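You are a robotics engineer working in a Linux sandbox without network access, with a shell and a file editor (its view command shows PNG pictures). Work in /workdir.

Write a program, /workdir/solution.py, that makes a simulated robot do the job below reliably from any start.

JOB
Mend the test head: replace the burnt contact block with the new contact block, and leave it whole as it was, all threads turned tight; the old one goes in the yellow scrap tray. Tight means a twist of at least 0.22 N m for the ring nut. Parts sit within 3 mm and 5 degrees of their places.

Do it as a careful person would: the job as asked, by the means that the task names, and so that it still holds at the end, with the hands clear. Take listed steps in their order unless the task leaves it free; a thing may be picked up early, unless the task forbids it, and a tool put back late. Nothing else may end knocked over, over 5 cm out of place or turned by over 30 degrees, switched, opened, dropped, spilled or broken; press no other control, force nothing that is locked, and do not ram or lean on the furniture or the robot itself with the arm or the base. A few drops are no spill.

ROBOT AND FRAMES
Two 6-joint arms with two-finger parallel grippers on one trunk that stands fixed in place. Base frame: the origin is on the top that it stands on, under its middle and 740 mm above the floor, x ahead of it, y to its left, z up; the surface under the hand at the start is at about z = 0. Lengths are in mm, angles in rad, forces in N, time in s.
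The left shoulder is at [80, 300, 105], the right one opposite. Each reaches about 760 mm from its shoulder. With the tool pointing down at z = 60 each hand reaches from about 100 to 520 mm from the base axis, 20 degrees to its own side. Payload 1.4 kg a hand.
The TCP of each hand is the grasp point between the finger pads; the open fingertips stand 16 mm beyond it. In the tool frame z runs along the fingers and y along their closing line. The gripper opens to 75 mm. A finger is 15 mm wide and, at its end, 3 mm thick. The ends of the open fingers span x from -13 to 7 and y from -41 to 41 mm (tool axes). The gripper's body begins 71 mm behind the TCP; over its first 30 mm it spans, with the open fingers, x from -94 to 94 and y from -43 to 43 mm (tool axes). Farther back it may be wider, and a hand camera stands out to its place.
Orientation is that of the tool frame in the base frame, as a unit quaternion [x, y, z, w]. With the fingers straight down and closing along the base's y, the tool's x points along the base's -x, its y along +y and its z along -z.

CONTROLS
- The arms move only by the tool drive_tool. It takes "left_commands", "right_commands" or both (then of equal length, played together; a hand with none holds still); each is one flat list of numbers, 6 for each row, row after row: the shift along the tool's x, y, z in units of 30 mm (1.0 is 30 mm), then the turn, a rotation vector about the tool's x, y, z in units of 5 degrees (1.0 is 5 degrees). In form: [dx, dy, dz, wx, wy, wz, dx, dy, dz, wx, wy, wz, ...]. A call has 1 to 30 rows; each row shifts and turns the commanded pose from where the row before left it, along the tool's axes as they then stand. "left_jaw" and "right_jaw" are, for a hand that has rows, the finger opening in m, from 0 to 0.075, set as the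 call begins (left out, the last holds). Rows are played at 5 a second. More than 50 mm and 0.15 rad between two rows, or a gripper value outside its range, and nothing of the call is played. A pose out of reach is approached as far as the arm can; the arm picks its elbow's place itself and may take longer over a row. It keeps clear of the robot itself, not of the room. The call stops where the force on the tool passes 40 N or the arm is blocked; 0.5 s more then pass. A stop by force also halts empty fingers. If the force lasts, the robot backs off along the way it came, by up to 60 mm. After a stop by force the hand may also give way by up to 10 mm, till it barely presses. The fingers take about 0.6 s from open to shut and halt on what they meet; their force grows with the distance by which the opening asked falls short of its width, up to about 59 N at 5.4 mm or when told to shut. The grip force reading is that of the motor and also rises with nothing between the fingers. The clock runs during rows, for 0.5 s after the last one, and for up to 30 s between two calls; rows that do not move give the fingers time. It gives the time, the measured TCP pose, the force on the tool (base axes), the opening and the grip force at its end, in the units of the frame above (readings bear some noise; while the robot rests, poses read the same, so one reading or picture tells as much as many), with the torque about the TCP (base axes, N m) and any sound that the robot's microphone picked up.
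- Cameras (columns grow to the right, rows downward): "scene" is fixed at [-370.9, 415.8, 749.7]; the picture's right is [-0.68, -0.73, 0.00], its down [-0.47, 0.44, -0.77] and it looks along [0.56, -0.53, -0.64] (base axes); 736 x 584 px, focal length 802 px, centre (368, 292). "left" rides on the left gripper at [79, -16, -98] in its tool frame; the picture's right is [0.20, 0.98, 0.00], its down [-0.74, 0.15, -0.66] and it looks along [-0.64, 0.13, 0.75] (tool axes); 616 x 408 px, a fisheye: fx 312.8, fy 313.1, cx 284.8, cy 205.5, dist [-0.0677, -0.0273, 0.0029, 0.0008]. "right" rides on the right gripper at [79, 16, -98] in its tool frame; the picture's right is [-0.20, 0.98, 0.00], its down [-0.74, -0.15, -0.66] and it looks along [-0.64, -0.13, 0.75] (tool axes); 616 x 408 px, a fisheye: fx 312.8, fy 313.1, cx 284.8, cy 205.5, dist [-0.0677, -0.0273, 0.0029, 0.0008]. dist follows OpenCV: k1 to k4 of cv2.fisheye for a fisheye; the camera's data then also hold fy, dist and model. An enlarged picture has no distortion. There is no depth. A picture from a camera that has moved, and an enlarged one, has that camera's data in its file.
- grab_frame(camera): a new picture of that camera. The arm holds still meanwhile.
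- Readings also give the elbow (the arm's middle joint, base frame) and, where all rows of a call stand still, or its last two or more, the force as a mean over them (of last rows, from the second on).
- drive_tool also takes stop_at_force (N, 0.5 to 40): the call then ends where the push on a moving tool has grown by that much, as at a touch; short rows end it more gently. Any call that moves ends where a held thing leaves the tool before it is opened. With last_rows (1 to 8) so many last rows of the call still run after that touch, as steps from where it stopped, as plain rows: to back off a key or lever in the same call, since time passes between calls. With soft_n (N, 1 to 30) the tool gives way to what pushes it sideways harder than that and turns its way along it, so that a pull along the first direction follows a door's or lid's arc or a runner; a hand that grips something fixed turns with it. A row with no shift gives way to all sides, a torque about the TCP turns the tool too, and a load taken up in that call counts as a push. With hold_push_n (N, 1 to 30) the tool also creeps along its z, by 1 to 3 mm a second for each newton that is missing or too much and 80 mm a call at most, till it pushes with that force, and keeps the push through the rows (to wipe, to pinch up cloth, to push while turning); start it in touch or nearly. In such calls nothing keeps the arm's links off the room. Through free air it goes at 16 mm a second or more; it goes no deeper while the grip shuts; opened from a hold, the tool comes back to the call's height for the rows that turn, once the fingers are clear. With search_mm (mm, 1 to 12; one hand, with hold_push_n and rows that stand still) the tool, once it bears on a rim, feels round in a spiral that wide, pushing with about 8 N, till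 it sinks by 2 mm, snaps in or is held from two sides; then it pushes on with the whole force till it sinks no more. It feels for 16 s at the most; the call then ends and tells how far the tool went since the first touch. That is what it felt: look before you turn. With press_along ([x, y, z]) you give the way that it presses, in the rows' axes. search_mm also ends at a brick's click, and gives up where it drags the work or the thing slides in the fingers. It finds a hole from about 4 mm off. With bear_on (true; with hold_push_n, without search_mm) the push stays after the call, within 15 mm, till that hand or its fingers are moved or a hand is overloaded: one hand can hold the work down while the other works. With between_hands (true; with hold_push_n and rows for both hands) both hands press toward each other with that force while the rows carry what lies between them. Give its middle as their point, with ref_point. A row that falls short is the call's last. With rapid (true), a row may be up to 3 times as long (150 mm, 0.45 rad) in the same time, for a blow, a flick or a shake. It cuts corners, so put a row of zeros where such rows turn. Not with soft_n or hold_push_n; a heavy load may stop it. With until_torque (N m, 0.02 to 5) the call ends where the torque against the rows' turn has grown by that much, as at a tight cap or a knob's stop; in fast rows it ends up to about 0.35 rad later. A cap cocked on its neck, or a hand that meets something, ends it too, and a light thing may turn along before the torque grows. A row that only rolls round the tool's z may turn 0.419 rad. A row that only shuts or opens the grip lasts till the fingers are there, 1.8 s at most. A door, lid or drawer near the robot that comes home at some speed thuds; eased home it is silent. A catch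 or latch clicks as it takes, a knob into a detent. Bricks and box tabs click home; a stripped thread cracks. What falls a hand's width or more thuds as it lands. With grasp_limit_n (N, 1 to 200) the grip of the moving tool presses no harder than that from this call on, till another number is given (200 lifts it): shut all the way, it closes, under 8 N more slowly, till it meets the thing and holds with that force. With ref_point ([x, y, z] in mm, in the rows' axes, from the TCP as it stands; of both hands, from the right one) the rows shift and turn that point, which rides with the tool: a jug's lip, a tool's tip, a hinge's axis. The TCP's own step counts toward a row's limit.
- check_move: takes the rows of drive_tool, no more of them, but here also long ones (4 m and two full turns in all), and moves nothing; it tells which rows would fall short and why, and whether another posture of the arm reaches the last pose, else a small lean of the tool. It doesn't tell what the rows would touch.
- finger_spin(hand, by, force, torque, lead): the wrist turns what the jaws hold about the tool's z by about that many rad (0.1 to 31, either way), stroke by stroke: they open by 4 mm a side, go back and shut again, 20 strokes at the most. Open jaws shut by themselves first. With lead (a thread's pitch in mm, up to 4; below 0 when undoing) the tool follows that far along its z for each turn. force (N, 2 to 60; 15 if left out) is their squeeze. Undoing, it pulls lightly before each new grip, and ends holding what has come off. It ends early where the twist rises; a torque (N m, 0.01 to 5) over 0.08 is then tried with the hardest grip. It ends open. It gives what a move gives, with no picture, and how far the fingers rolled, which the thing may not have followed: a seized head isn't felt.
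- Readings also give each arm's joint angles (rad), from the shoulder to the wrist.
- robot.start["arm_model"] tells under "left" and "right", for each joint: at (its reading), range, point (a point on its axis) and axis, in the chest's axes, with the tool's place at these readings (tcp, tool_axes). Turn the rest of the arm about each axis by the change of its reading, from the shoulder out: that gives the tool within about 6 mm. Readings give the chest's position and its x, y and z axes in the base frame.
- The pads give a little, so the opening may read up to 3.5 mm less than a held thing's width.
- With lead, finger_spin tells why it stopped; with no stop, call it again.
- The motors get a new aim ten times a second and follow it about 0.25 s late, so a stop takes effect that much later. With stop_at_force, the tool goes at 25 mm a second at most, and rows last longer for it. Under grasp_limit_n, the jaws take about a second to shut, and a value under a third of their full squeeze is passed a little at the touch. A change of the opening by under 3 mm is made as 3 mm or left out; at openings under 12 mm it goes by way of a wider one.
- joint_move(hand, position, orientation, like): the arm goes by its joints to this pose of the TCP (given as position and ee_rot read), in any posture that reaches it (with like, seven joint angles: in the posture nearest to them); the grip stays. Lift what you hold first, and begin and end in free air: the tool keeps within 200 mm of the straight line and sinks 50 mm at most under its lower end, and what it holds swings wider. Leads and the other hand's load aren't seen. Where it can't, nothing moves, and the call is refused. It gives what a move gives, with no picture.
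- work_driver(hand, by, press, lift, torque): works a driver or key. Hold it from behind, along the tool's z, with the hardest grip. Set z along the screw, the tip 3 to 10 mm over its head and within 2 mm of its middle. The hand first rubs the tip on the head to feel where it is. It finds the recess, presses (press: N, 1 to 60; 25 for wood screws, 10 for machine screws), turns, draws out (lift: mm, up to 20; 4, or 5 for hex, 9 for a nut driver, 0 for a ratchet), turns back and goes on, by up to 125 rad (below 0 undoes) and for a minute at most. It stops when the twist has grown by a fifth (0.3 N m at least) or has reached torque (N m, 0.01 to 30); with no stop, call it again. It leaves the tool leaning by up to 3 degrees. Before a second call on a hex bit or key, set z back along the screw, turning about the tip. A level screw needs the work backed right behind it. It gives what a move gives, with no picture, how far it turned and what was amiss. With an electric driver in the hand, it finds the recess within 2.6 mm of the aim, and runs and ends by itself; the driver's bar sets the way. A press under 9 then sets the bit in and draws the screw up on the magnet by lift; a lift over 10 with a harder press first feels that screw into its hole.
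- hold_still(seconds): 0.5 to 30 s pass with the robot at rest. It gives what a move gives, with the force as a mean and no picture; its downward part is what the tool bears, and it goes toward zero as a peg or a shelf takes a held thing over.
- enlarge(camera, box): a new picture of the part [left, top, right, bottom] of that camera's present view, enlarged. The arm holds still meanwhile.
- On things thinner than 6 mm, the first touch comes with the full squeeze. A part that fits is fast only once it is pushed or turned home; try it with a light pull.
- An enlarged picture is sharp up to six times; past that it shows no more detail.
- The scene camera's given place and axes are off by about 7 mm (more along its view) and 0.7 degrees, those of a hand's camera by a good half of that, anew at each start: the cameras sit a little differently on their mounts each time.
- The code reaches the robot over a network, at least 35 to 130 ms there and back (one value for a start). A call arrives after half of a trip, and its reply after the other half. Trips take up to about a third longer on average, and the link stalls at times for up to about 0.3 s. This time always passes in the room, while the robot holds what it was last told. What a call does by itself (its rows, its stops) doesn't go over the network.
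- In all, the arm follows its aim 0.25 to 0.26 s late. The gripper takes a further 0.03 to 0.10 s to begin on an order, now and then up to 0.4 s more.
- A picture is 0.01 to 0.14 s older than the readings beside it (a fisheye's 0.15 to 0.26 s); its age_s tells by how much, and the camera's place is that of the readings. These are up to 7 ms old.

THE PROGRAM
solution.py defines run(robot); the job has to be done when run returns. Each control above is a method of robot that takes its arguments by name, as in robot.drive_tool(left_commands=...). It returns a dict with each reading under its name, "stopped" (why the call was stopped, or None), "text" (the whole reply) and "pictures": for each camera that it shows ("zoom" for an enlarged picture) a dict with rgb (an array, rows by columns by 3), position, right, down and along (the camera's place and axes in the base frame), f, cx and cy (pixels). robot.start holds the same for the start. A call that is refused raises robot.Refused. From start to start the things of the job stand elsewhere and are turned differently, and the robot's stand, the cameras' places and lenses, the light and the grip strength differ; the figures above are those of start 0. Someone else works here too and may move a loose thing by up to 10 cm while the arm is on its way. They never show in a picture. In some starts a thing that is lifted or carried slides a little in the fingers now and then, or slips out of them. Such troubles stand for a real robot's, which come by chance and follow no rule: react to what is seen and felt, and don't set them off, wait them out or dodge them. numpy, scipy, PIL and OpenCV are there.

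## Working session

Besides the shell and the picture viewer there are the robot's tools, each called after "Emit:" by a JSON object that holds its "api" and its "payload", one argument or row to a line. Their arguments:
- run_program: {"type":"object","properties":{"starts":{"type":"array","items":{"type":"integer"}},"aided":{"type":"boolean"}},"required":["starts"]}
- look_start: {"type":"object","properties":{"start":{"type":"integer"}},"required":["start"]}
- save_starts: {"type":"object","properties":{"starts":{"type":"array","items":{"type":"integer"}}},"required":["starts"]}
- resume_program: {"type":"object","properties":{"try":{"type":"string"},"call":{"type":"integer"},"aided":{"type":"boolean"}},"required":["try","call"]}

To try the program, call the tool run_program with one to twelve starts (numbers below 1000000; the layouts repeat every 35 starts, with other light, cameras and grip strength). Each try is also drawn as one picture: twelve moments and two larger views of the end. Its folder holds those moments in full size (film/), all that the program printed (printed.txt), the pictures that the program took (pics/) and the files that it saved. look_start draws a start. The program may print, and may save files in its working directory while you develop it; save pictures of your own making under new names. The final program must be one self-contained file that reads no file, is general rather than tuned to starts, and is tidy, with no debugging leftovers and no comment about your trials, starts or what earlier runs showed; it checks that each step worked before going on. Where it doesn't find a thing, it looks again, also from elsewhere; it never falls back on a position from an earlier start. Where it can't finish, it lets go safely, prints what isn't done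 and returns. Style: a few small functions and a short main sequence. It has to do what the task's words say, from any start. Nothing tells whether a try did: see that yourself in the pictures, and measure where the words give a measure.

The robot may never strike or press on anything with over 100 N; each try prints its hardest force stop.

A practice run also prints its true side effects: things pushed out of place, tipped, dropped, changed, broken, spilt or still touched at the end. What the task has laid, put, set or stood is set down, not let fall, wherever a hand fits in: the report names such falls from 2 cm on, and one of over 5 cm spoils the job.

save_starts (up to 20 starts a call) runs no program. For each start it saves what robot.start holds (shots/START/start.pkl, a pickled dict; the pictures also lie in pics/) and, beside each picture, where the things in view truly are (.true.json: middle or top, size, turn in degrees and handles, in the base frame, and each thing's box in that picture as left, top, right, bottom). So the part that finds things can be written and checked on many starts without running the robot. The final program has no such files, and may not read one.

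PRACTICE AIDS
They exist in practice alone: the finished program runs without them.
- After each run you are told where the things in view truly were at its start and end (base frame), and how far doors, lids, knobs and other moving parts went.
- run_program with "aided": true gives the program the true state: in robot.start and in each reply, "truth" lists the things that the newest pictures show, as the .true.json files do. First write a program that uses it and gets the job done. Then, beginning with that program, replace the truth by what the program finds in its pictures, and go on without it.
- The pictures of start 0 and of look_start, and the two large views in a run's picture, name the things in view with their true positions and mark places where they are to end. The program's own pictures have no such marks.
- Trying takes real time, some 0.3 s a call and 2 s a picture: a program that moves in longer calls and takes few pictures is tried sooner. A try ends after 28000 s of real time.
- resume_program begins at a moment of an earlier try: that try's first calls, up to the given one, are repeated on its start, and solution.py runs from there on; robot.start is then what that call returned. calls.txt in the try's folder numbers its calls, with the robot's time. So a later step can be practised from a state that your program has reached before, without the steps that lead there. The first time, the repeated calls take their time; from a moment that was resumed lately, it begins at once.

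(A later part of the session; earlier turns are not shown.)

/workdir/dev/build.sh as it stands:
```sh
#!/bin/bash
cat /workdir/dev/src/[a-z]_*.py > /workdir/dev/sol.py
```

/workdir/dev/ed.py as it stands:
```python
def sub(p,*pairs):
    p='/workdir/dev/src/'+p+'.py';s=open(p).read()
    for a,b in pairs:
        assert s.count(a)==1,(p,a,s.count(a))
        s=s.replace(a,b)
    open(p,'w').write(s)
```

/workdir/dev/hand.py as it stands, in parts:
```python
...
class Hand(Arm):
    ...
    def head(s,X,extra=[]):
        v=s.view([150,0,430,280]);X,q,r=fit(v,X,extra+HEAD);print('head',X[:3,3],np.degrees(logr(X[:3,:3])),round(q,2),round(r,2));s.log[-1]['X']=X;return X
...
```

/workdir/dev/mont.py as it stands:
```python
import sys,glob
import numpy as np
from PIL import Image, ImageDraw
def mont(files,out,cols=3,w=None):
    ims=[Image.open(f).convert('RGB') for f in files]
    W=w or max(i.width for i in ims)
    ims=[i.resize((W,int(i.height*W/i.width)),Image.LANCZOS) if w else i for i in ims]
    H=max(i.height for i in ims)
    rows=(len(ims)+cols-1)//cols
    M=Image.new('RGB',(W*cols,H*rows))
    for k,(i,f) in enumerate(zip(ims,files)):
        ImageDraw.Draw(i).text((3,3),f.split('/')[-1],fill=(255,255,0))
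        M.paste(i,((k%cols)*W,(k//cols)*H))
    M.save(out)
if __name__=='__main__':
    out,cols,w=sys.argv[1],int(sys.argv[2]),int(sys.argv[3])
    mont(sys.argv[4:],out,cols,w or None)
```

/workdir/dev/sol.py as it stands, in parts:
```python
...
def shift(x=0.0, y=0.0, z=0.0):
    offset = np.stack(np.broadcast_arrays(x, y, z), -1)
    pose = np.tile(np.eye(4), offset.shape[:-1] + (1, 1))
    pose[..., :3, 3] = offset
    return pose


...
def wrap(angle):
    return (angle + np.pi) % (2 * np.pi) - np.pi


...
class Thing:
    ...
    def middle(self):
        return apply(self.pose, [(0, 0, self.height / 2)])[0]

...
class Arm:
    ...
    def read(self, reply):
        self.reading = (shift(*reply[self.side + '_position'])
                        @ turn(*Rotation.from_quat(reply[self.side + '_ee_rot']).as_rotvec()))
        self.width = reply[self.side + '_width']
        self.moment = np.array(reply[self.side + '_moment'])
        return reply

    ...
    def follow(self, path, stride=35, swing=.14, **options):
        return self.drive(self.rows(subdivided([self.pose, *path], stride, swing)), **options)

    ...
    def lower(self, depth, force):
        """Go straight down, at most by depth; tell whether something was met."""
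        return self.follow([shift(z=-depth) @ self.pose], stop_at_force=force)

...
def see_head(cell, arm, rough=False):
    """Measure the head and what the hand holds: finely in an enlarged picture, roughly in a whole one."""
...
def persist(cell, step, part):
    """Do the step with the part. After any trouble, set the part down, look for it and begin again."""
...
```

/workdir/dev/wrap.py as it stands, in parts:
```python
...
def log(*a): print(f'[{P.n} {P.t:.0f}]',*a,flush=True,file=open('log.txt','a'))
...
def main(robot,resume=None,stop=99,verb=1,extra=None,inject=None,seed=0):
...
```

```bash
cd /workdir/dev; cat mk.sh wrap.py; ls ../runs/043_start84; ls ../runs/045_start110/film; ls ../runs/045_start110/pics | tail -8; cat t25.py | head -40
```

```text
#!/bin/bash
# mk.sh "args for wrap.main"
/workdir/dev/build.sh
cat > /workdir/solution.py <<F
import sys; sys.path.insert(0,'/workdir/dev')
import wrap
def run(robot): wrap.main(robot,$1)
F
"""Development wrapper: logging, checkpoints, resume."""
import sys,pickle,time,traceback,functools
import numpy as np
import sol
np.set_printoptions(precision=1,suppress=True,linewidth=200)
class Proxy:
    def __init__(s,robot,n=0): s.r=robot;s.n=n;s.start=robot.start;s.Refused=robot.Refused;s.t=0;s.last={};s.checks=0
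    def __getattr__(s,k):
        f=getattr(s.r,k)
        def call(**kw):
            if k=='drive_tool' and SLIP and CELL: kw=slip(s,kw)
            s.n+=1;r=f(**kw)
            if k=='check_move':
                s.checks+=1
                if 'fall short' in r['text'] and VERB>1: log('   check:',r['text'][:150])
                return r
            s.t=r.get('time_s',s.t);s.last.update(r)
            odd={a:b for a,b in r.items() if not a.startswith(('left_','right_','chest','time_s','text','stopped','truth','pictures','arm_model','taken')) and 'joints allow' not in a and 'times; it has' not in a}
            if odd: log('   odd',k,str(odd)[:200])
            if r.get('stopped') and (VERB>1 or 'as much as was asked' not in r['stopped']): log('   stop:',r['stopped'][:140])
            return r
        return call
def slip(s,kw):
    """practice: let the held part go at a random moment"""
    cell=CELL[0];arm=next((a for a in cell.arms if a.held and a.side+'_commands' in kw),None)
    if not arm or SLIPS.get((STEP[0]),0)>=SLIP[2]: return kw
    key=arm.side+'_commands';rows=np.reshape(kw[key],(-1,6));pose=arm.pose
    for i,row in enumerate(rows):
        pose=sol.stepped(pose,row*sol.ROW_UNITS);d=np.linalg.norm(pose[:2,3]-cell.head.pose[:2,3])
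        if RNG[0].random()<.2*(SLIP[1] if 8<d<85 else SLIP[0]): break
    else: return kw
    SLIPS[STEP[0]]=SLIPS.get(STEP[0],0)+1
    if i: s.n+=1;s.r.drive_tool(**{**kw,key:rows[:i].ravel().tolist()})
    s.n+=1;r=s.r.drive_tool(**{key:rows[i:i+2].ravel().tolist(),arm.side+'_jaw':min(arm.width+10,75)/1000})
    arm.read(r);log('INJECT',arm.held.name,fmt(sol.inv(cell.head.pose)@arm.pose@arm.grip))
    return {key:[0.]*12,arm.side+'_jaw':0.}
SLIP=None;SLIPS={};STEP=[0];RNG=[]
P=None;VERB=1;FITS=[];PICS=[]
def log(*a): print(f'[{P.n} {P.t:.0f}]',*a,flush=True,file=open('log.txt','a'))
def fmt(T): return f'{T[:3,3]} y{np.degrees(sol.yaw_of(T)):.1f} t{np.degrees(sol.tilt_of(T)):.1f}'
def patch(o,name,after):
    f=getattr(o,name)
    @functools.wraps(f)
    def g(*a,**k):
        r=f(*a,**k);after(r,*a,**k);return r
    setattr(o,name,g)
LAST={};CELL=[]
def install():
    def vi(r,v,pic,gains,*a): v.id=len(PICS);PICS.append(dict(pic={k:x for k,x in pic.items() if k!='rgb'},png=sol.cv2.imencode('.png',pic['rgb'])[1],gains=gains,pose=v.pose,call=P.n))
    patch(sol.View,'__init__',vi)
    def fi(r,v,start,edges,spread,reaches=None):
        LAST['m']=r[1];LAST['id']=v.id
        if reaches is None or reaches[-1]==3: FITS.append(dict(id=v.id,start=start,pose=r[0],match=r[1],edges=edges,screens=list(v.screens),spread=spread))
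    patch(sol,'fit',fi)
    m=lambda:f"m{LAST.get('m',0):.2f} #{LAST.get('id')}"
    patch(sol.Arm,'calibrate',lambda r,a:log(a.side,'mount',a.mount[:3,3],m()))
    patch(sol.Arm,'find_grip',lambda r,a,v:log('  grip',fmt(sol.inv(a.grip)@sol.DOWN),m()))
    patch(sol,'measure_head',lambda r,c,a,v,rough=False:log('  head',fmt(c.head.pose),m(),'lean',np.degrees(a.lean),('held '+fmt(sol.inv(c.head.pose)@a.pose@a.grip)+f" F{P.last[a.side+'_ft_force'][2]}") if a.held else ''))
    patch(sol,'spot',lambda r,c,a,thing:log("  spot",thing.name,r,fmt(thing.pose),"m%.2f #%d"%(max([f["match"] for f in FITS[-25:] if (f["pose"]==thing.pose).all()]+[0]),len(PICS)-1)))
    patch(sol,'find_leaflet',lambda r,v:log('leaflet',fmt(r)))
    patch(sol,'choose_grasp',lambda r,c,p,g:log(' grasp',p.name,r[0].side,fmt(r[1]@sol.DOWN),f'clear {r[0].clearance(p.pose@r[1],sol.hand_balls(p.opening,r[0].outward)):.0f}'))
    patch(sol.Cell,'go',lambda r,c,a,g,k:log('  travel',a.side,fmt(a.pose@sol.DOWN),'miss',sol.step_between(a.pose,g[r])[:3],f'cost {k[r]:.1f} rank {(k<k[r]).sum()}'))
    patch(sol,'close_on',lambda r,a,p,*w:log('  closed',a.width,fmt(sol.inv(CELL[0].head.pose if p.name=='ring nut' and p in CELL[0].stack else p.pose)@a.pose@sol.DOWN)))
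    patch(sol.Arm,'lower',lambda r,a,*x,**k:log('  lower',r,fmt(a.pose@a.grip) if a.held else '',P.last[a.side+'_ft_force']))
    patch(sol,'stroke_range',lambda r,c,a:log('  strokes',np.degrees(r)))
    patch(sol,'roll',lambda r,a,x,*y,**k:k.get('pace')!=.4 and log(f'  roll {np.degrees(x):.0f}',r,fmt(a.pose@sol.DOWN),P.last[a.side+'_ft_force'],a.moment.tolist()))
    patch(sol,'check_seat',lambda r,c,a,p:log(' seat ok',p.name,fmt(sol.inv(p.pose)@FITS[-1]['pose']),m()))
    patch(sol,'tighten',lambda r,a,i:log(f'  tighten {r} idle {i:.2f}',fmt(a.pose@sol.DOWN),a.moment.tolist()))
    patch(sol.Arm,'jaws',lambda r,a,w,**k:w==0 and log('  shut',a.width))
    ti=sol.Trouble.__init__
    sol.Trouble.__init__=lambda s,*a:(log('TROUBLE',*a,[P.last.get(k+'_width') for k in('left','right')]),Exception.__init__(s,*a))[1]
def dump(cell,name):
    for o in (cell,*cell.arms): o.robot=None
    pickle.dump((cell,P.n),open(name,'wb'))
    for o in (cell,*cell.arms): o.robot=P
def main(robot,resume=None,stop=99,verb=1,extra=None,inject=None,seed=0):
    global P,VERB,SLIP
    SLIP=inject;RNG.append(np.random.default_rng(seed+int(abs(sum(robot.start['left_position']))*10)))
    VERB=verb;P=Proxy(robot);install();first=0;t0=time.time()
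    if resume:
        import glob
        cell,P.n=pickle.load(open(f'/workdir/runs/{resume[0]}/cp{resume[1]}.pkl','rb'));first=resume[1]
        for o in (cell,*cell.arms): o.robot=P
        fresh=[sol.test_head(),sol.dowels(),sol.scrap_tray(),sol.dust_hood(),sol.ring_nut(),sol.guide_plate(),sol.contact_block('burnt contact block','brown'),sol.contact_block('new contact block','green')]
        for t in cell.things:
            for f in fresh:
                if f.name==t.name: t.__dict__.update({k:v for k,v in f.__dict__.items() if k!='pose'})
        cell.__dict__.setdefault('failed_grasps',[])
        for a in cell.arms: a.__dict__.setdefault('held_widths',(0,75));a.__dict__.setdefault('trail',[])
    real=sol.steps;Cell=sol.Cell
    def steps(c):
        out=[];CELL.append(c)
        for i,(name,f) in enumerate(real(c)):
            if first<=i<stop:
                def g(i=i,name=name,f=f):
                    STEP[0]=i;sol.Cell=Cell;dump(c,f'cp{i}.pkl');log(f'== {i} {name} (real {time.time()-t0:.0f}s, checks {P.checks})');f();dump(c,f'cp{i+1}.pkl')
                out.append((name,g))
        if extra: out.append(('extra',lambda:extra(c)))
        return out
    sol.steps=steps
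    if resume: sol.Cell=lambda r:cell
    sol.print=lambda *a:(log(*a),a[0].startswith('Trying') or print(a[0][:100]))
    try: sol.run(P)
    except Exception: traceback.print_exc(file=sys.stdout)
    log(f'end real {time.time()-t0:.0f}s cpu {time.process_time():.0f}s')
    pickle.dump((PICS,FITS),open('fits.pkl','wb'))
calls.txt
cp0.pkl
cp1.pkl
cp2.pkl
cp3.pkl
cp4.pkl
cp5.pkl
cp6.pkl
cp7.pkl
cp8.pkl
cp9.pkl
film
film.png
fits.pkl
log.txt
pics
printed.txt
solution.py
00_0s.png
01_20s.png
02_50s.png
03_77s.png
04_100s.png
05_126s.png
06_166s.png
07_213s.png
08_268s.png
09_332s.png
10_422s.png
11_519s.png
405_left.json
405_left.png
408_zoom.json
408_zoom.png
411_zoom.json
411_zoom.png
416_zoom.json
416_zoom.png
"""offline spot on a stored picture: t25.py RUN cp picid thing side x y"""
from show import *
import time
np.set_printoptions(precision=1,suppress=True)
def refresh(cell):
    fresh=[test_head(),dowels(),scrap_tray(),dust_hood(),ring_nut(),guide_plate(),contact_block('burnt contact block','brown'),contact_block('new contact block','green')]
    for t in cell.things:
        for f in fresh:
            if f.name==t.name: p=t.pose;t.__dict__.clear();t.__dict__.update(f.__dict__);t.pose=p
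def test(run,cp,ids,name,side,xy):
    PICS,FITS=load(run);ims=[]
    for i in ids:
        cell,_=pickle.load(open(f'../runs/{run}/cp{cp}.pkl','rb'));refresh(cell);t=getattr(cell,name);a=cell.arms[side]
        if t in cell.stack: cell.stack.remove(t)
        t.pose=shift(*xy);v=view(PICS[i]);v.screens=[f for f in FITS if f['id']==i][0]['screens'][:4];a.look=lambda:v
        t0=time.time();r=spot(cell,a,t);m=fit(v,t.pose,t.edges,[1e-3]*6,(3,))[1]
        print(run,i,r,t.pose[:3,3],f'tilt {np.degrees(tilt_of(t.pose)):.0f} low {t.lowest(t.pose):.0f} m{m:.2f} {time.time()-t0:.1f}s')
        im=np.clip(v.image*1.15,0,255).astype(np.uint8);draw(v,t.pose,t.edges,im);ims.append(im)
    return ims
if __name__=='__main__':
    ims=test('034_start14',1,[10,11,12,13,14],'hood',0,(265,183))+test('034_start31',1,[10,11],'hood',0,(333,368))+test('034_start26',3,[14,16],'plate',0,(265,366))
    sheet(ims,3,420)
```

```bash
cd /workdir/runs; for r in 043_* 041_*; do echo -n "$r "; grep "seat ok dust hood" $r/log.txt | tail -1; done; echo; sed -n '/== 8/,$p' 043_start84/log.txt; cd ../dev; python3 mont.py m.png 3 460 ../runs/045_start110/pics/{408,411,416}_zoom.png
```

```text
043_start77 [627 843]  seat ok dust hood [ 0.8  2.  -0.7] y-0.0 t0.4 m0.91 #66
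043_start80 [349 492]  seat ok dust hood [0.6 1.7 0.2] y0.0 t0.2 m0.91 #43
043_start82 [469 621]  seat ok dust hood [ 0.4  1.8 -0.1] y0.0 t0.0 m0.95 #51
043_start84 [418 586]  seat ok dust hood [-0.5  1.9  0.3] y0.0 t0.1 m0.81 #42
043_start85 [334 479]  seat ok dust hood [-1.2  1.9  0.1] y0.0 t0.4 m0.95 #42
043_start86 [582 787]  seat ok dust hood [-0.7 -0.8 -0.4] y0.0 t0.3 m0.97 #55
043_start87 [382 557]  seat ok dust hood [ 0.3 -0.9  0.1] y0.0 t0.3 m0.93 #44
043_start88 [355 514]  seat ok dust hood [ 1.3  1.1 -0.3] y0.0 t0.4 m0.97 #44
043_start89 [374 496]  seat ok dust hood [-0.8  2.  -0.2] y0.0 t0.2 m0.98 #47
043_start90 [337 463]  seat ok dust hood [ 0.1  0.9 -0.1] y0.0 t0.3 m0.96 #42
043_start91 [329 445]  seat ok dust hood [-0.9 -1.3 -0.1] y-0.0 t0.2 m0.92 #44
043_start92 [466 606]  seat ok dust hood [-1.4  1.4  0.3] y-0.0 t0.9 m0.91 #52
041_start1 [353 464]  seat ok dust hood [ 0.3 -0.4 -0. ] y-0.0 t0.3 m0.85 #44
041_start10 [474 670]  seat ok dust hood [ 0.7  2.1 -0.2] y-0.0 t0.1 m0.79 #58
041_start13 [516 705]  seat ok dust hood [0.4 0.4 0.2] y-0.0 t0.3 m0.82 #64
041_start16 [477 662]  seat ok dust hood [-0.2 -2.  -0.2] y-0.0 t0.3 m0.83 #47
041_start18 [445 611]  seat ok dust hood [0.3 1.7 0.1] y-0.0 t0.0 m0.78 #56
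041_start21 [457 626]  seat ok dust hood [ 0.   0.2 -0.2] y-0.0 t0.2 m0.79 #58
041_start24 [454 616]  seat ok dust hood [ 0.9 -1.3 -0. ] y-0.0 t0.1 m0.79 #56
041_start27 [481 672]  seat ok dust hood [-1.1 -0.7 -0.1] y0.0 t0.4 m0.85 #59
041_start30 [371 536]  seat ok dust hood [-0.5  0.4 -0.4] y-0.0 t0.3 m0.91 #44
041_start4 [517 844]  seat ok dust hood [ 0.6  1.1 -0.1] y0.0 t0.1 m0.72 #63
041_start6 [399 621]  seat ok dust hood [ 0.  -1.1  0.2] y-0.0 t0.2 m0.88 #47
041_start9 [422 554]  seat ok dust hood [ 1.8  0.3 -0.3] y0.0 t0.3 m0.88 #52

[381 534] == 8 put on the dust hood (real 854s, checks 47)
[383 541]   travel right [ 250.2 -431.7  133.3] y-34.6 t0.7 miss [-3.7  1.3 -1.7] cost 0.5 rank 0
[385 544]   travel left [368.5 492.4  96.7] y32.2 t0.7 miss [ 2.3 -0.5  4.6] cost 0.5 rank 0
[387 545]   spot dust hood True [366.2 490.1   0.1] y120.2 t0.6 m0.93 #37
[390 547]  grasp dust hood left [ 0.  0. 63.] y-0.0 t0.0 clear 234
[392 552]   travel left [366.6 488.2  92.4] y119.8 t1.4 miss [-1.3 -0.8 -5.7] cost 0.0 rank 0
[394 553]   spot dust hood True [364.6 494.9   2.3] y120.2 t1.0 m0.87 #38
[401 561]   shut 20.7
[401 561]   closed 20.7 [ 0.1  0.5 62.5] y0.1 t0.1
[405 571]   travel left [170.3 111.6 151.4] y1.2 t0.7 miss [ 1.5 -2.1 -0.5] cost 0.6 rank 0
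[407 572]   grip [ 1.3 -0.2 62.6] y0.1 t0.3 m0.96 #39
[407 572]   head [160.7  89.7   1.7] y1.3 t0.0 m0.85 #39 lean [ 3.9 -6.3] held [ 4.3 22.7 87.4] y0.0 t4.2 F-0.5
[410 576]   grip [ 1.5 -0.1 62.8] y0.1 t0.5 m0.89 #40
[410 576]   head [169.4  87.9   2.3] y1.0 t0.0 m0.97 #40 lean [-0.4 -3.8] held [-3.8 -0.  77.1] y-0.3 t5.2 F0.2
[413 580]   grip [ 1.5 -0.1 62.6] y0.1 t0.6 m0.94 #41
[413 580]   head [169.9  88.4   1.5] y1.0 t0.0 m0.89 #41 lean [-0.3 -3.7] held [ 0.5 -0.4 63.1] y0.3 t0.4 F0.4
[414 582]   lower True [169.2  89.4  37. ] y1.2 t0.3 [-1.0, 0.4, -0.4]
[418 586]   head [169.8  88.7   1.7] y1.0 t0.0 m0.90 #42 lean [-0.2 -3.6] 
[418 586]  seat ok dust hood [-0.5  1.9  0.3] y0.0 t0.1 m0.81 #42
[418 586] The test head is mended.
[421 593]   travel left [251.9 431.  135.1] y34.2 t0.2 miss [-2.6  0.2  0.1] cost 0.5 rank 0
[421 593] end real 933s cpu 26s
```

View /workdir/dev/m.png

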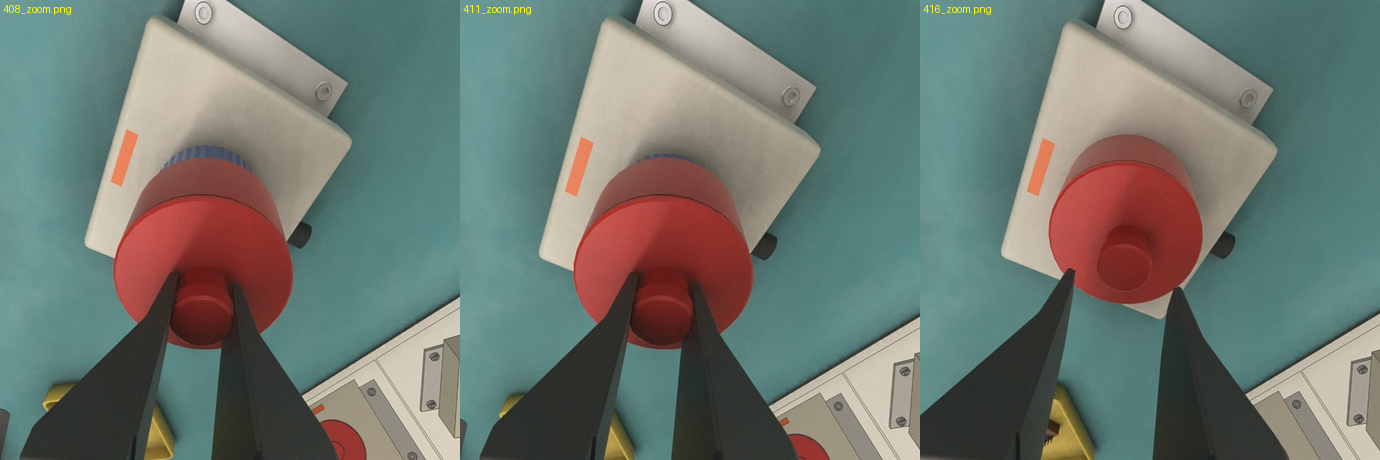

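```bash
cd /workdir/dev; python3 - <<'E'
from ed import sub
sub('f_steps',("""def fit_on(cell, arm):
    \"\"\"Bring the held""","""def centre(cell, arm):
    \"\"\"Raise a part that has play on its seat and set it down anew, till it stands in the middle.\"\"\"
    for _ in range(4):
        see_head(cell, arm)
        miss = (cell.head.pose - arm.pose @ arm.grip)[:2, 3]
        if norm(miss) < 1:
            return
        arm.follow([shift(*miss, 10) @ arm.pose], stride=4)
        arm.lower(22, force=6)


def fit_on(cell, arm):
    \"\"\"Bring the held"""),
("""    cell.stack.append(part)
    arm.held = None
""","""    if part is cell.hood:
        centre(cell, arm)
    cell.stack.append(part)
    arm.held = None
"""))
E
cat > x5.py <<'E'
import sol,wrap
def extra(c):
    for i in range(3):
        wrap.log('== put');sol.persist(c,sol.put_on,c.hood)
        if i<2: wrap.log('== off');sol.persist(c,sol.set_aside,c.hood)
E
./build.sh; cat > ../solution.py <<'E'
import sys; sys.path.insert(0,'/workdir/dev')
import wrap,x5
def run(robot): wrap.main(robot,stop=2,extra=x5.extra)
E
```

```text
(no output)
```

Emit:
{"api": "run_program", "payload": {
  "starts": [110,98,99,111,103,93]
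}}

```text
start 110: the program ran to its end; ended at 248 s after 214 calls; force stops 0; side effects: none; picture: runs/046_start110/film.png
truly, at the start (base frame, mm): new contact block middle [263.0, 201.0, 10.0], turned -27.0 degrees; dust hood middle [175.0, 100.0, 66.0], turned -90.0 degrees; yellow scrap tray top [195.0, -159.0, 4.0], turned -52.0 degrees; nest plate middle [455.0, -340.0, 9.0], turned -95.0 degrees; leaflet middle [472.0, 56.0, 133.0], turned -105.0 degrees; antistatic pad middle [155.0, 320.0, 4.0], turned -90.0 degrees; yellow scrap tray middle [195.0, -159.0, 11.0], turned -52.0 degrees
truly, at the end (base frame, mm): new contact block middle [263.0, 201.0, 10.0], turned -27.0 degrees; dust hood middle [176.0, 99.0, 66.0], turned -90.0 degrees; ring nut middle [175.0, 100.0, 53.0], turned -90.0 degrees; yellow scrap tray top [195.0, -159.0, 4.0], turned -52.0 degrees; antistatic pad middle [155.0, 320.0, 4.0], turned -90.0 degrees; nest plate middle [455.0, -340.0, 9.0], turned -95.0 degrees; yellow scrap tray middle [195.0, -159.0, 11.0], turned -52.0 degrees; leaflet middle [472.0, 56.0, 133.0], turned -105.0 degrees
The test head is mended.

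start 98: the program ran to its end; ended at 227 s after 206 calls; force stops 0; side effects: none; picture: runs/046_start98/film.png
truly, at the start (base frame, mm): new contact block middle [278.0, 185.0, 10.0], turned 92.0 degrees; dust hood middle [175.0, 0.0, 66.0], turned -90.0 degrees; yellow scrap tray top [191.0, -249.0, 4.0], turned -105.0 degrees; nest plate middle [455.0, -440.0, 9.0], turned -95.0 degrees; leaflet middle [482.0, -82.0, 133.0], turned -83.0 degrees; yellow scrap tray middle [191.0, -249.0, 11.0], turned -105.0 degrees; antistatic pad middle [155.0, 220.0, 4.0], turned -90.0 degrees
truly, at the end (base frame, mm): new contact block middle [278.0, 185.0, 10.0], turned 92.0 degrees; dust hood middle [175.0, -1.0, 66.0], turned -87.0 degrees; yellow scrap tray top [191.0, -249.0, 4.0], turned -105.0 degrees; yellow scrap tray middle [191.0, -249.0, 11.0], turned -105.0 degrees; nest plate middle [455.0, -440.0, 9.0], turned -95.0 degrees; antistatic pad middle [155.0, 220.0, 4.0], turned -90.0 degrees; leaflet middle [482.0, -82.0, 133.0], turned -83.0 degrees
The test head is mended.

start 99: the program ran to its end; ended at 263 s after 231 calls; force stops 0; side effects: none; picture: runs/046_start99/film.png
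truly, at the start (base frame, mm): new contact block middle [62.0, -111.0, 10.0], turned -54.0 degrees; dust hood middle [175.0, -200.0, 66.0], turned -90.0 degrees; leaflet middle [502.0, -242.0, 133.0], turned -101.0 degrees; yellow scrap tray middle [127.0, -419.0, 11.0], turned -88.0 degrees; antistatic pad middle [155.0, 20.0, 4.0], turned -90.0 degrees; nest plate middle [455.0, -640.0, 9.0], turned -95.0 degrees
truly, at the end (base frame, mm): new contact block middle [62.0, -111.0, 10.0], turned -54.0 degrees; dust hood middle [175.0, -201.0, 66.0], turned -98.0 degrees; yellow scrap tray top [127.0, -419.0, 4.0], turned -88.0 degrees; yellow scrap tray middle [127.0, -419.0, 11.0], turned -88.0 degrees; leaflet middle [502.0, -242.0, 133.0], turned -101.0 degrees; nest plate middle [455.0, -640.0, 9.0], turned -95.0 degrees; antistatic pad middle [155.0, 20.0, 4.0], turned -90.0 degrees
The test head is mended.

start 111: the program ran to its end; ended at 279 s after 215 calls; force stops 0; side effects: none; picture: runs/046_start111/film.png
truly, at the start (base frame, mm): new contact block middle [229.0, 99.0, 10.0], turned 91.0 degrees; dust hood middle [175.0, -50.0, 66.0], turned -90.0 degrees; yellow scrap tray top [341.0, -276.0, 4.0], turned -87.0 degrees; yellow scrap tray middle [341.0, -276.0, 11.0], turned -87.0 degrees; nest plate middle [455.0, -490.0, 9.0], turned -95.0 degrees; antistatic pad middle [155.0, 170.0, 4.0], turned -90.0 degrees; leaflet middle [411.0, 48.0, 133.0], turned -105.0 degrees
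truly, at the end (base frame, mm): new contact block middle [229.0, 99.0, 10.0], turned 91.0 degrees; dust hood middle [175.0, -50.0, 66.0], turned -91.0 degrees; yellow scrap tray top [341.0, -276.0, 4.0], turned -87.0 degrees; yellow scrap tray middle [341.0, -276.0, 11.0], turned -87.0 degrees; nest plate middle [455.0, -490.0, 9.0], turned -95.0 degrees; antistatic pad middle [155.0, 170.0, 4.0], turned -90.0 degrees; leaflet middle [411.0, 48.0, 133.0], turned -105.0 degrees
The test head is mended.

start 103: the program ran to its end; ended at 282 s after 233 calls; force stops 0; side effects: none; picture: runs/046_start103/film.png
truly, at the start (base frame, mm): new contact block middle [9.0, 174.0, 18.0], turned 6.0 degrees; dust hood middle [125.0, 50.0, 66.0], turned -90.0 degrees; yellow scrap tray top [133.0, -136.0, 4.0], turned -90.0 degrees; nest plate middle [405.0, -390.0, 9.0], turned -95.0 degrees; leaflet middle [441.0, 39.0, 133.0], turned -72.0 degrees; yellow scrap tray middle [133.0, -136.0, 11.0], turned -90.0 degrees
truly, at the end (base frame, mm): new contact block middle [9.0, 174.0, 18.0], turned 6.0 degrees; dust hood middle [125.0, 49.0, 66.0], turned -89.0 degrees; ring nut middle [125.0, 50.0, 53.0], turned -90.0 degrees; yellow scrap tray top [133.0, -136.0, 4.0], turned -90.0 degrees; nest plate middle [405.0, -390.0, 9.0], turned -95.0 degrees; yellow scrap tray middle [133.0, -136.0, 11.0], turned -90.0 degrees; antistatic pad middle [-23.0, 151.0, 4.0], turned -123.0 degrees; leaflet middle [441.0, 39.0, 133.0], turned -72.0 degrees
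The test head is mended.

start 93: the program ran to its end; ended at 243 s after 204 calls; force stops 0; side effects: none; picture: runs/046_start93/film.png
truly, at the start (base frame, mm): new contact block middle [195.0, 350.0, 10.0], turned 39.0 degrees; dust hood middle [175.0, 200.0, 66.0], turned -90.0 degrees; yellow scrap tray top [159.0, 11.0, 4.0], turned -62.0 degrees; leaflet middle [403.0, 300.0, 133.0], turned -76.0 degrees; nest plate middle [455.0, -240.0, 9.0], turned -95.0 degrees; antistatic pad middle [155.0, 420.0, 4.0], turned -90.0 degrees; yellow scrap tray middle [159.0, 11.0, 11.0], turned -62.0 degrees
truly, at the end (base frame, mm): new contact block middle [195.0, 350.0, 10.0], turned 39.0 degrees; dust hood middle [176.0, 199.0, 66.0], turned -94.0 degrees; ring nut middle [175.0, 200.0, 53.0], turned -90.0 degrees; yellow scrap tray top [159.0, 11.0, 4.0], turned -62.0 degrees; antistatic pad middle [155.0, 420.0, 4.0], turned -90.0 degrees; leaflet middle [403.0, 300.0, 133.0], turned -76.0 degrees; nest plate middle [455.0, -240.0, 9.0], turned -95.0 degrees
The test head is mended.
```

```bash
cd /workdir/runs; for r in 046_*; do echo $r; python3 - $r <<'E'
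import sys,re
L=open(sys.argv[1]+'/log.txt').read().split('== put')[1:]
for b in L:
    b=b.split('== off')[0]
    out=[re.search(r'held \[(.*?)\] y(\S+) t(\S+)',l).groups() for l in b.split('\n') if 'held [' in l]
    out=[f"({' '.join(o[0].split())})" for o in out if float(o[0].split()[2])<45]
    print('  ',*out,'->',re.findall(r'seat ok dust hood (\[.*?\])',b),re.findall('TROUBLE.*',b))
E
done
```

```text
046_start103
   (1.1 0.3 34.1) (1.1 0.6 34.1) (0.9 1.1 34.2) (0.6 -1.3 33.8) -> ['[ 0.1  0.9 -0.2]'] []
   (1.5 -0.2 34.1) (1.5 -0.6 34.2) (0.6 1.5 34.2) (-0.2 0.1 34.2) -> ['[-0.4  0.6  0.1]'] []
   (1.2 1.8 34.2) (1.5 -0.6 33.9) (-0. -0.4 34.) -> ['[ 0.2 -0.6 -0.2]'] []
046_start110
   (-0.1 1.8 33.7) (0.6 0.5 33.8) -> ['[ 0.7  0.5 -0.2]'] []
   (0.8 0.6 34.6) (-0.2 2.1 34.8) (-0.2 1. 35.3) (1.2 -1.3 34.3) -> ['[-1.2 -0.5  0.1]'] []
   (0.2 2.6 34.5) (0. 1. 34.6) (0.9 -0.5 34.) -> ['[ 0.9 -0.5  0.1]'] []
046_start111
   (-0.2 -1.1 33.4) (0.4 0.5 33.7) -> ['[ 0.6  0.5 -0.2]'] []
   (-1.5 -2.2 34.1) (-0.9 -0.1 33.9) -> ['[-0.7  0.2 -0.5]'] []
   (-0.7 -2.5 33.8) (0.4 1.4 33.9) (-0.2 -0.9 33.8) -> ['[-0.  -0.5 -0.3]'] []
046_start93
   (0.2 -0. 34.1) -> ['[ 0.3 -0.2 -0.1]'] []
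   (-0. 0.4 34.1) -> ['[ 0.2  0.3 -0.1]'] []
   (-0.7 1.9 34.2) (-0.1 1.3 34.2) (0.6 -0.9 34.1) (0.4 -0.8 34.2) -> ['[ 0.7 -1.  -0.1]'] []
046_start98
   (-1.1 -1.2 33.7) (-0.8 -0.4 34.7) -> ['[-0.9 -0.8 -0.5]'] []
   (-1.4 -1.5 33.7) (-0.2 0.6 33.6) -> ['[-0.2  0.7 -0.5]'] []
   (0.1 -1.2 34.3) (-0. -0.8 33.8) -> ['[ 0.2 -0.5 -0.5]'] []
046_start99
   (1.8 -0.2 34.) (-1.8 -0. 34.1) (-1. 0.5 33.9) (0.6 0. 34.) -> ['[ 0.9  0.1 -0.3]'] []
   (0.1 0.7 33.9) -> ['[ 0.3  0.8 -0.3]'] []
   (-0.9 -1.4 34.4) (-0.1 -0.9 34.) -> ['[-0.1 -0.9 -0.2]'] ['TROUBLE the dust hood has left the fingers [74.9, 11.8]']
```

```bash
cd /workdir/dev; python3 - <<'E'
from ed import sub
sub('f_steps',("""        if norm(miss) < 1:
            return
        arm.follow([shift(*miss, 10) @ arm.pose], stride=4)""","""        if norm(miss) < 1.2:
            return
        arm.follow([shift(*.75 * miss, 10) @ arm.pose], stride=4)"""))
E
./build.sh; cp sol.py ../solution.py; rm -rf src_v9; cp -r src src_v9; grep -n -A12 "^def centre" ../solution.py
```

```text
1505:def centre(cell, arm):
1506-    """Raise a part that has play on its seat and set it down anew, till it stands in the middle."""
1507-    for _ in range(4):
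1508-        see_head(cell, arm)
1509-        miss = (cell.head.pose - arm.pose @ arm.grip)[:2, 3]
1510-        if norm(miss) < 1.2:
1511-            return
1512-        arm.follow([shift(*.75 * miss, 10) @ arm.pose], stride=4)
1513-        arm.lower(22, force=6)
1514-
1515-
1516-def fit_on(cell, arm):
1517-    """Bring the held part down onto its seat, and see that it sits."""
```

Emit:
{"api": "run_program", "payload": {
  "starts": [119,120,121,122,123,124,125,126,127,116,128,129]
}}

```text
start 119: the program ran to its end; ended at 548 s after 383 calls; force stops 0; side effects: none; picture: runs/047_start119/film.png
truly, at the start (base frame, mm): new contact block middle [228.0, 354.0, 10.0], turned 156.0 degrees; dust hood middle [175.0, 100.0, 66.0], turned -90.0 degrees; yellow scrap tray top [218.0, -176.0, 4.0], turned -81.0 degrees; nest plate middle [455.0, -340.0, 9.0], turned -95.0 degrees; antistatic pad middle [155.0, 320.0, 4.0], turned -90.0 degrees; yellow scrap tray middle [218.0, -176.0, 11.0], turned -81.0 degrees; leaflet middle [467.0, 108.0, 133.0], turned -72.0 degrees
truly, at the end (base frame, mm): dust hood middle [174.0, 100.0, 66.0], turned -91.0 degrees; ring nut middle [175.0, 100.0, 53.0], turned -49.0 degrees; burnt contact block middle [216.0, -179.0, 14.0], turned -111.0 degrees; yellow scrap tray top [218.0, -176.0, 4.0], turned -81.0 degrees; antistatic pad middle [155.0, 320.0, 4.0], turned -90.0 degrees; nest plate middle [455.0, -340.0, 9.0], turned -95.0 degrees; yellow scrap tray middle [218.0, -176.0, 11.0], turned -81.0 degrees; leaflet middle [467.0, 108.0, 133.0], turned -72.0 degrees
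The test head is mended.

start 120: the program ran to its end; ended at 441 s after 336 calls; force stops 0; side effects: none; picture: runs/047_start120/film.png
truly, at the start (base frame, mm): new contact block middle [187.0, 228.0, 10.0], turned 65.0 degrees; dust hood middle [175.0, 100.0, 66.0], turned -90.0 degrees; yellow scrap tray top [147.0, -113.0, 4.0], turned -72.0 degrees; nest plate middle [455.0, -340.0, 9.0], turned -95.0 degrees; leaflet middle [485.0, 97.0, 133.0], turned -106.0 degrees; antistatic pad middle [155.0, 320.0, 4.0], turned -90.0 degrees; yellow scrap tray middle [147.0, -113.0, 11.0], turned -72.0 degrees
truly, at the end (base frame, mm): dust hood middle [175.0, 100.0, 66.0], turned -90.0 degrees; ring nut middle [175.0, 100.0, 53.0], turned -1.0 degrees; burnt contact block middle [144.0, -113.0, 14.0], turned 18.0 degrees; yellow scrap tray top [147.0, -113.0, 4.0], turned -72.0 degrees; antistatic pad middle [155.0, 320.0, 4.0], turned -90.0 degrees; nest plate middle [455.0, -340.0, 9.0], turned -95.0 degrees; yellow scrap tray middle [147.0, -113.0, 11.0], turned -72.0 degrees; leaflet middle [485.0, 97.0, 133.0], turned -106.0 degrees
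The test head is mended.

start 121: the program ran to its end; ended at 627 s after 454 calls; force stops 0; side effects: none; picture: runs/047_start121/film.png
truly, at the start (base frame, mm): new contact block middle [12.0, 100.0, 10.0], turned 53.0 degrees; dust hood middle [175.0, -100.0, 66.0], turned -90.0 degrees; yellow scrap tray top [256.0, -282.0, 4.0], turned -128.0 degrees; yellow scrap tray middle [256.0, -282.0, 11.0], turned -128.0 degrees; leaflet middle [455.0, -138.0, 133.0], turned -93.0 degrees; nest plate middle [455.0, -540.0, 9.0], turned -95.0 degrees; antistatic pad middle [155.0, 120.0, 4.0], turned -90.0 degrees
truly, at the end (base frame, mm): guide plate middle [175.0, -100.0, 62.0], turned -90.0 degrees; dust hood middle [175.0, -101.0, 66.0], turned -91.0 degrees; ring nut middle [175.0, -100.0, 53.0], turned -121.0 degrees; burnt contact block middle [256.0, -284.0, 14.0], turned 114.0 degrees; yellow scrap tray top [256.0, -282.0, 4.0], turned -128.0 degrees; yellow scrap tray middle [256.0, -282.0, 11.0], turned -128.0 degrees; nest plate middle [455.0, -540.0, 9.0], turned -95.0 degrees; antistatic pad middle [155.0, 120.0, 4.0], turned -90.0 degrees; leaflet middle [455.0, -138.0, 133.0], turned -93.0 degrees
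The test head is mended.

start 122: the program ran to its end; ended at 551 s after 370 calls; force stops 0; side effects: none; picture: runs/047_start122/film.png
truly, at the start (base frame, mm): new contact block middle [94.0, 123.0, 10.0], turned 101.0 degrees; dust hood middle [175.0, 0.0, 66.0], turned -90.0 degrees; yellow scrap tray top [260.0, -294.0, 4.0], turned -126.0 degrees; yellow scrap tray middle [260.0, -294.0, 11.0], turned -126.0 degrees; nest plate middle [455.0, -440.0, 9.0], turned -95.0 degrees; antistatic pad middle [155.0, 220.0, 4.0], turned -90.0 degrees; leaflet middle [418.0, 76.0, 133.0], turned -102.0 degrees
truly, at the end (base frame, mm): dust hood middle [175.0, 0.0, 66.0], turned -91.0 degrees; ring nut middle [175.0, 0.0, 53.0], turned 19.0 degrees; burnt contact block middle [261.0, -291.0, 14.0], turned -155.0 degrees; yellow scrap tray top [260.0, -294.0, 4.0], turned -126.0 degrees; yellow scrap tray middle [260.0, -294.0, 11.0], turned -126.0 degrees; nest plate middle [455.0, -440.0, 9.0], turned -95.0 degrees; antistatic pad middle [155.0, 220.0, 4.0], turned -90.0 degrees; leaflet middle [418.0, 76.0, 133.0], turned -102.0 degrees
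The test head is mended.

start 123: the program ran to its end; ended at 465 s after 343 calls; force stops 0; side effects: none; picture: runs/047_start123/film.png
truly, at the start (base frame, mm): new contact block middle [293.0, 277.0, 10.0], turned -3.0 degrees; dust hood middle [175.0, 100.0, 66.0], turned -90.0 degrees; yellow scrap tray top [142.0, -119.0, 4.0], turned -93.0 degrees; nest plate middle [455.0, -340.0, 9.0], turned -95.0 degrees; antistatic pad middle [155.0, 320.0, 4.0], turned -90.0 degrees; leaflet middle [490.0, -5.0, 133.0], turned -78.0 degrees; yellow scrap tray middle [142.0, -119.0, 11.0], turned -93.0 degrees
truly, at the end (base frame, mm): dust hood middle [176.0, 100.0, 66.0], turned -90.0 degrees; ring nut middle [175.0, 100.0, 53.0], turned -24.0 degrees; burnt contact block middle [141.0, -117.0, 14.0], turned -2.0 degrees; yellow scrap tray top [142.0, -119.0, 4.0], turned -93.0 degrees; antistatic pad middle [155.0, 320.0, 4.0], turned -90.0 degrees; nest plate middle [455.0, -340.0, 9.0], turned -95.0 degrees; yellow scrap tray middle [142.0, -119.0, 11.0], turned -93.0 degrees
The test head is mended.

start 124: the program ran to its end; ended at 510 s after 354 calls; force stops 0; side effects: none; picture: runs/047_start124/film.png
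truly, at the start (base frame, mm): new contact block middle [273.0, 301.0, 10.0], turned 125.0 degrees; dust hood middle [175.0, 100.0, 66.0], turned -90.0 degrees; yellow scrap tray top [221.0, -163.0, 4.0], turned -69.0 degrees; nest plate middle [455.0, -340.0, 9.0], turned -95.0 degrees; antistatic pad middle [155.0, 320.0, 4.0], turned -90.0 degrees; leaflet middle [462.0, 171.0, 133.0], turned -92.0 degrees; yellow scrap tray middle [221.0, -163.0, 11.0], turned -69.0 degrees
truly, at the end (base frame, mm): dust hood middle [176.0, 100.0, 66.0], turned -86.0 degrees; ring nut middle [175.0, 100.0, 53.0], turned 26.0 degrees; burnt contact block middle [220.0, -162.0, 14.0], turned 171.0 degrees; yellow scrap tray top [221.0, -163.0, 4.0], turned -69.0 degrees; antistatic pad middle [155.0, 320.0, 4.0], turned -90.0 degrees; nest plate middle [455.0, -340.0, 9.0], turned -95.0 degrees; yellow scrap tray middle [221.0, -163.0, 11.0], turned -69.0 degrees; leaflet middle [462.0, 171.0, 133.0], turned -92.0 degrees
The test head is mended.

start 125: the program ran to its end; ended at 508 s after 354 calls; force stops 0; side effects: none; picture: runs/047_start125/film.png
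truly, at the start (base frame, mm): new contact block middle [310.0, 76.0, 10.0], turned 0.0 degrees; dust hood middle [175.0, 100.0, 66.0], turned -90.0 degrees; yellow scrap tray top [154.0, -175.0, 4.0], turned -76.0 degrees; nest plate middle [455.0, -340.0, 9.0], turned -95.0 degrees; antistatic pad middle [155.0, 320.0, 4.0], turned -90.0 degrees; leaflet middle [484.0, 128.0, 133.0], turned -86.0 degrees; yellow scrap tray middle [154.0, -175.0, 11.0], turned -76.0 degrees
truly, at the end (base frame, mm): dust hood middle [176.0, 100.0, 66.0], turned -90.0 degrees; ring nut middle [175.0, 100.0, 53.0], turned 34.0 degrees; burnt contact block middle [153.0, -176.0, 14.0], turned 103.0 degrees; yellow scrap tray top [154.0, -175.0, 4.0], turned -76.0 degrees; antistatic pad middle [155.0, 320.0, 4.0], turned -90.0 degrees; nest plate middle [455.0, -340.0, 9.0], turned -95.0 degrees; yellow scrap tray middle [154.0, -175.0, 11.0], turned -76.0 degrees; leaflet middle [484.0, 128.0, 133.0], turned -86.0 degrees
The test head is mended.

start 126: the program ran to its end; ended at 572 s after 430 calls; force stops 0; side effects: none; picture: runs/047_start126/film.png
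truly, at the start (base frame, mm): new contact block middle [98.0, -59.0, 10.0], turned 179.0 degrees; dust hood middle [175.0, -200.0, 66.0], turned -90.0 degrees; yellow scrap tray top [147.0, -487.0, 4.0], turned -78.0 degrees; leaflet middle [466.0, -146.0, 133.0], turned -85.0 degrees; yellow scrap tray middle [147.0, -487.0, 11.0], turned -78.0 degrees; antistatic pad middle [155.0, 20.0, 4.0], turned -90.0 degrees; nest plate middle [455.0, -640.0, 9.0], turned -95.0 degrees
truly, at the end (base frame, mm): dust hood middle [175.0, -199.0, 66.0], turned -90.0 degrees; burnt contact block middle [142.0, -486.0, 14.0], turned -104.0 degrees; yellow scrap tray top [147.0, -487.0, 4.0], turned -78.0 degrees; yellow scrap tray middle [147.0, -487.0, 11.0], turned -78.0 degrees; nest plate middle [455.0, -640.0, 9.0], turned -95.0 degrees; leaflet middle [466.0, -146.0, 133.0], turned -85.0 degrees; antistatic pad middle [155.0, 20.0, 4.0], turned -90.0 degrees
Trying again: the ring nut has left the fingers.
The test head is mended.

start 127: the program ran to its end; ended at 586 s after 440 calls; force stops 0; side effects: none; picture: runs/047_start127/film.png
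truly, at the start (base frame, mm): new contact block middle [233.0, 141.0, 10.0], turned -15.0 degrees; dust hood middle [175.0, -100.0, 66.0], turned -90.0 degrees; yellow scrap tray top [238.0, -269.0, 4.0], turned -84.0 degrees; yellow scrap tray middle [238.0, -269.0, 11.0], turned -84.0 degrees; leaflet middle [444.0, -151.0, 133.0], turned -89.0 degrees; nest plate middle [455.0, -540.0, 9.0], turned -95.0 degrees; antistatic pad middle [155.0, 120.0, 4.0], turned -90.0 degrees
truly, at the end (base frame, mm): guide plate middle [175.0, -100.0, 62.0], turned -90.0 degrees; dust hood middle [175.0, -100.0, 66.0], turned -89.0 degrees; ring nut middle [175.0, -100.0, 53.0], turned 27.0 degrees; burnt contact block middle [237.0, -271.0, 14.0], turned 157.0 degrees; yellow scrap tray top [238.0, -269.0, 4.0], turned -84.0 degrees; yellow scrap tray middle [238.0, -269.0, 11.0], turned -84.0 degrees; nest plate middle [455.0, -540.0, 9.0], turned -95.0 degrees; leaflet middle [444.0, -151.0, 133.0], turned -89.0 degrees; antistatic pad middle [155.0, 120.0, 4.0], turned -90.0 degrees
The test head is mended.

start 116: the simulator could not run this start; take another

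start 128: the program ran to its end; ended at 595 s after 422 calls; force stops 0; side effects: none; picture: runs/047_start128/film.png
truly, at the start (base frame, mm): new contact block middle [195.0, 350.0, 10.0], turned 39.0 degrees; dust hood middle [175.0, 200.0, 66.0], turned -90.0 degrees; yellow scrap tray top [159.0, 11.0, 4.0], turned -62.0 degrees; leaflet middle [403.0, 300.0, 133.0], turned -76.0 degrees; nest plate middle [455.0, -240.0, 9.0], turned -95.0 degrees; antistatic pad middle [155.0, 420.0, 4.0], turned -90.0 degrees; yellow scrap tray middle [159.0, 11.0, 11.0], turned -62.0 degrees
truly, at the end (base frame, mm): dust hood middle [175.0, 198.0, 66.0], turned -90.0 degrees; ring nut middle [175.0, 200.0, 53.0], turned -150.0 degrees; burnt contact block middle [391.0, -79.0, 14.0], turned -132.0 degrees; yellow scrap tray top [391.0, -77.0, 4.0], turned 45.0 degrees; antistatic pad middle [155.0, 420.0, 4.0], turned -90.0 degrees; leaflet middle [403.0, 300.0, 133.0], turned -76.0 degrees; nest plate middle [455.0, -240.0, 9.0], turned -95.0 degrees; yellow scrap tray middle [391.0, -77.0, 11.0], turned 45.0 degrees
Trying again: the ring nut has left the fingers.
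Trying again: the fingers did not get down beside the ring nut.
Trying again: the fingers did not get down beside the ring nut.
Trying again: no way was found for the left arm.
The test head is mended.

start 129: the program ran to its end; ended at 501 s after 368 calls; force stops 0; side effects: none; picture: runs/047_start129/film.png
truly, at the start (base frame, mm): new contact block middle [34.0, -78.0, 10.0], turned -150.0 degrees; dust hood middle [175.0, -200.0, 66.0], turned -90.0 degrees; yellow scrap tray top [189.0, -502.0, 4.0], turned -71.0 degrees; leaflet middle [470.0, -276.0, 133.0], turned -72.0 degrees; yellow scrap tray middle [189.0, -502.0, 11.0], turned -71.0 degrees; antistatic pad middle [155.0, 20.0, 4.0], turned -90.0 degrees; nest plate middle [455.0, -640.0, 9.0], turned -95.0 degrees
truly, at the end (base frame, mm): dust hood middle [175.0, -200.0, 66.0], turned -87.0 degrees; burnt contact block middle [187.0, -501.0, 14.0], turned 168.0 degrees; yellow scrap tray top [189.0, -502.0, 4.0], turned -71.0 degrees; yellow scrap tray middle [189.0, -502.0, 11.0], turned -71.0 degrees; leaflet middle [470.0, -276.0, 133.0], turned -72.0 degrees; nest plate middle [455.0, -640.0, 9.0], turned -95.0 degrees; antistatic pad middle [155.0, 20.0, 4.0], turned -90.0 degrees
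The test head is mended.
```

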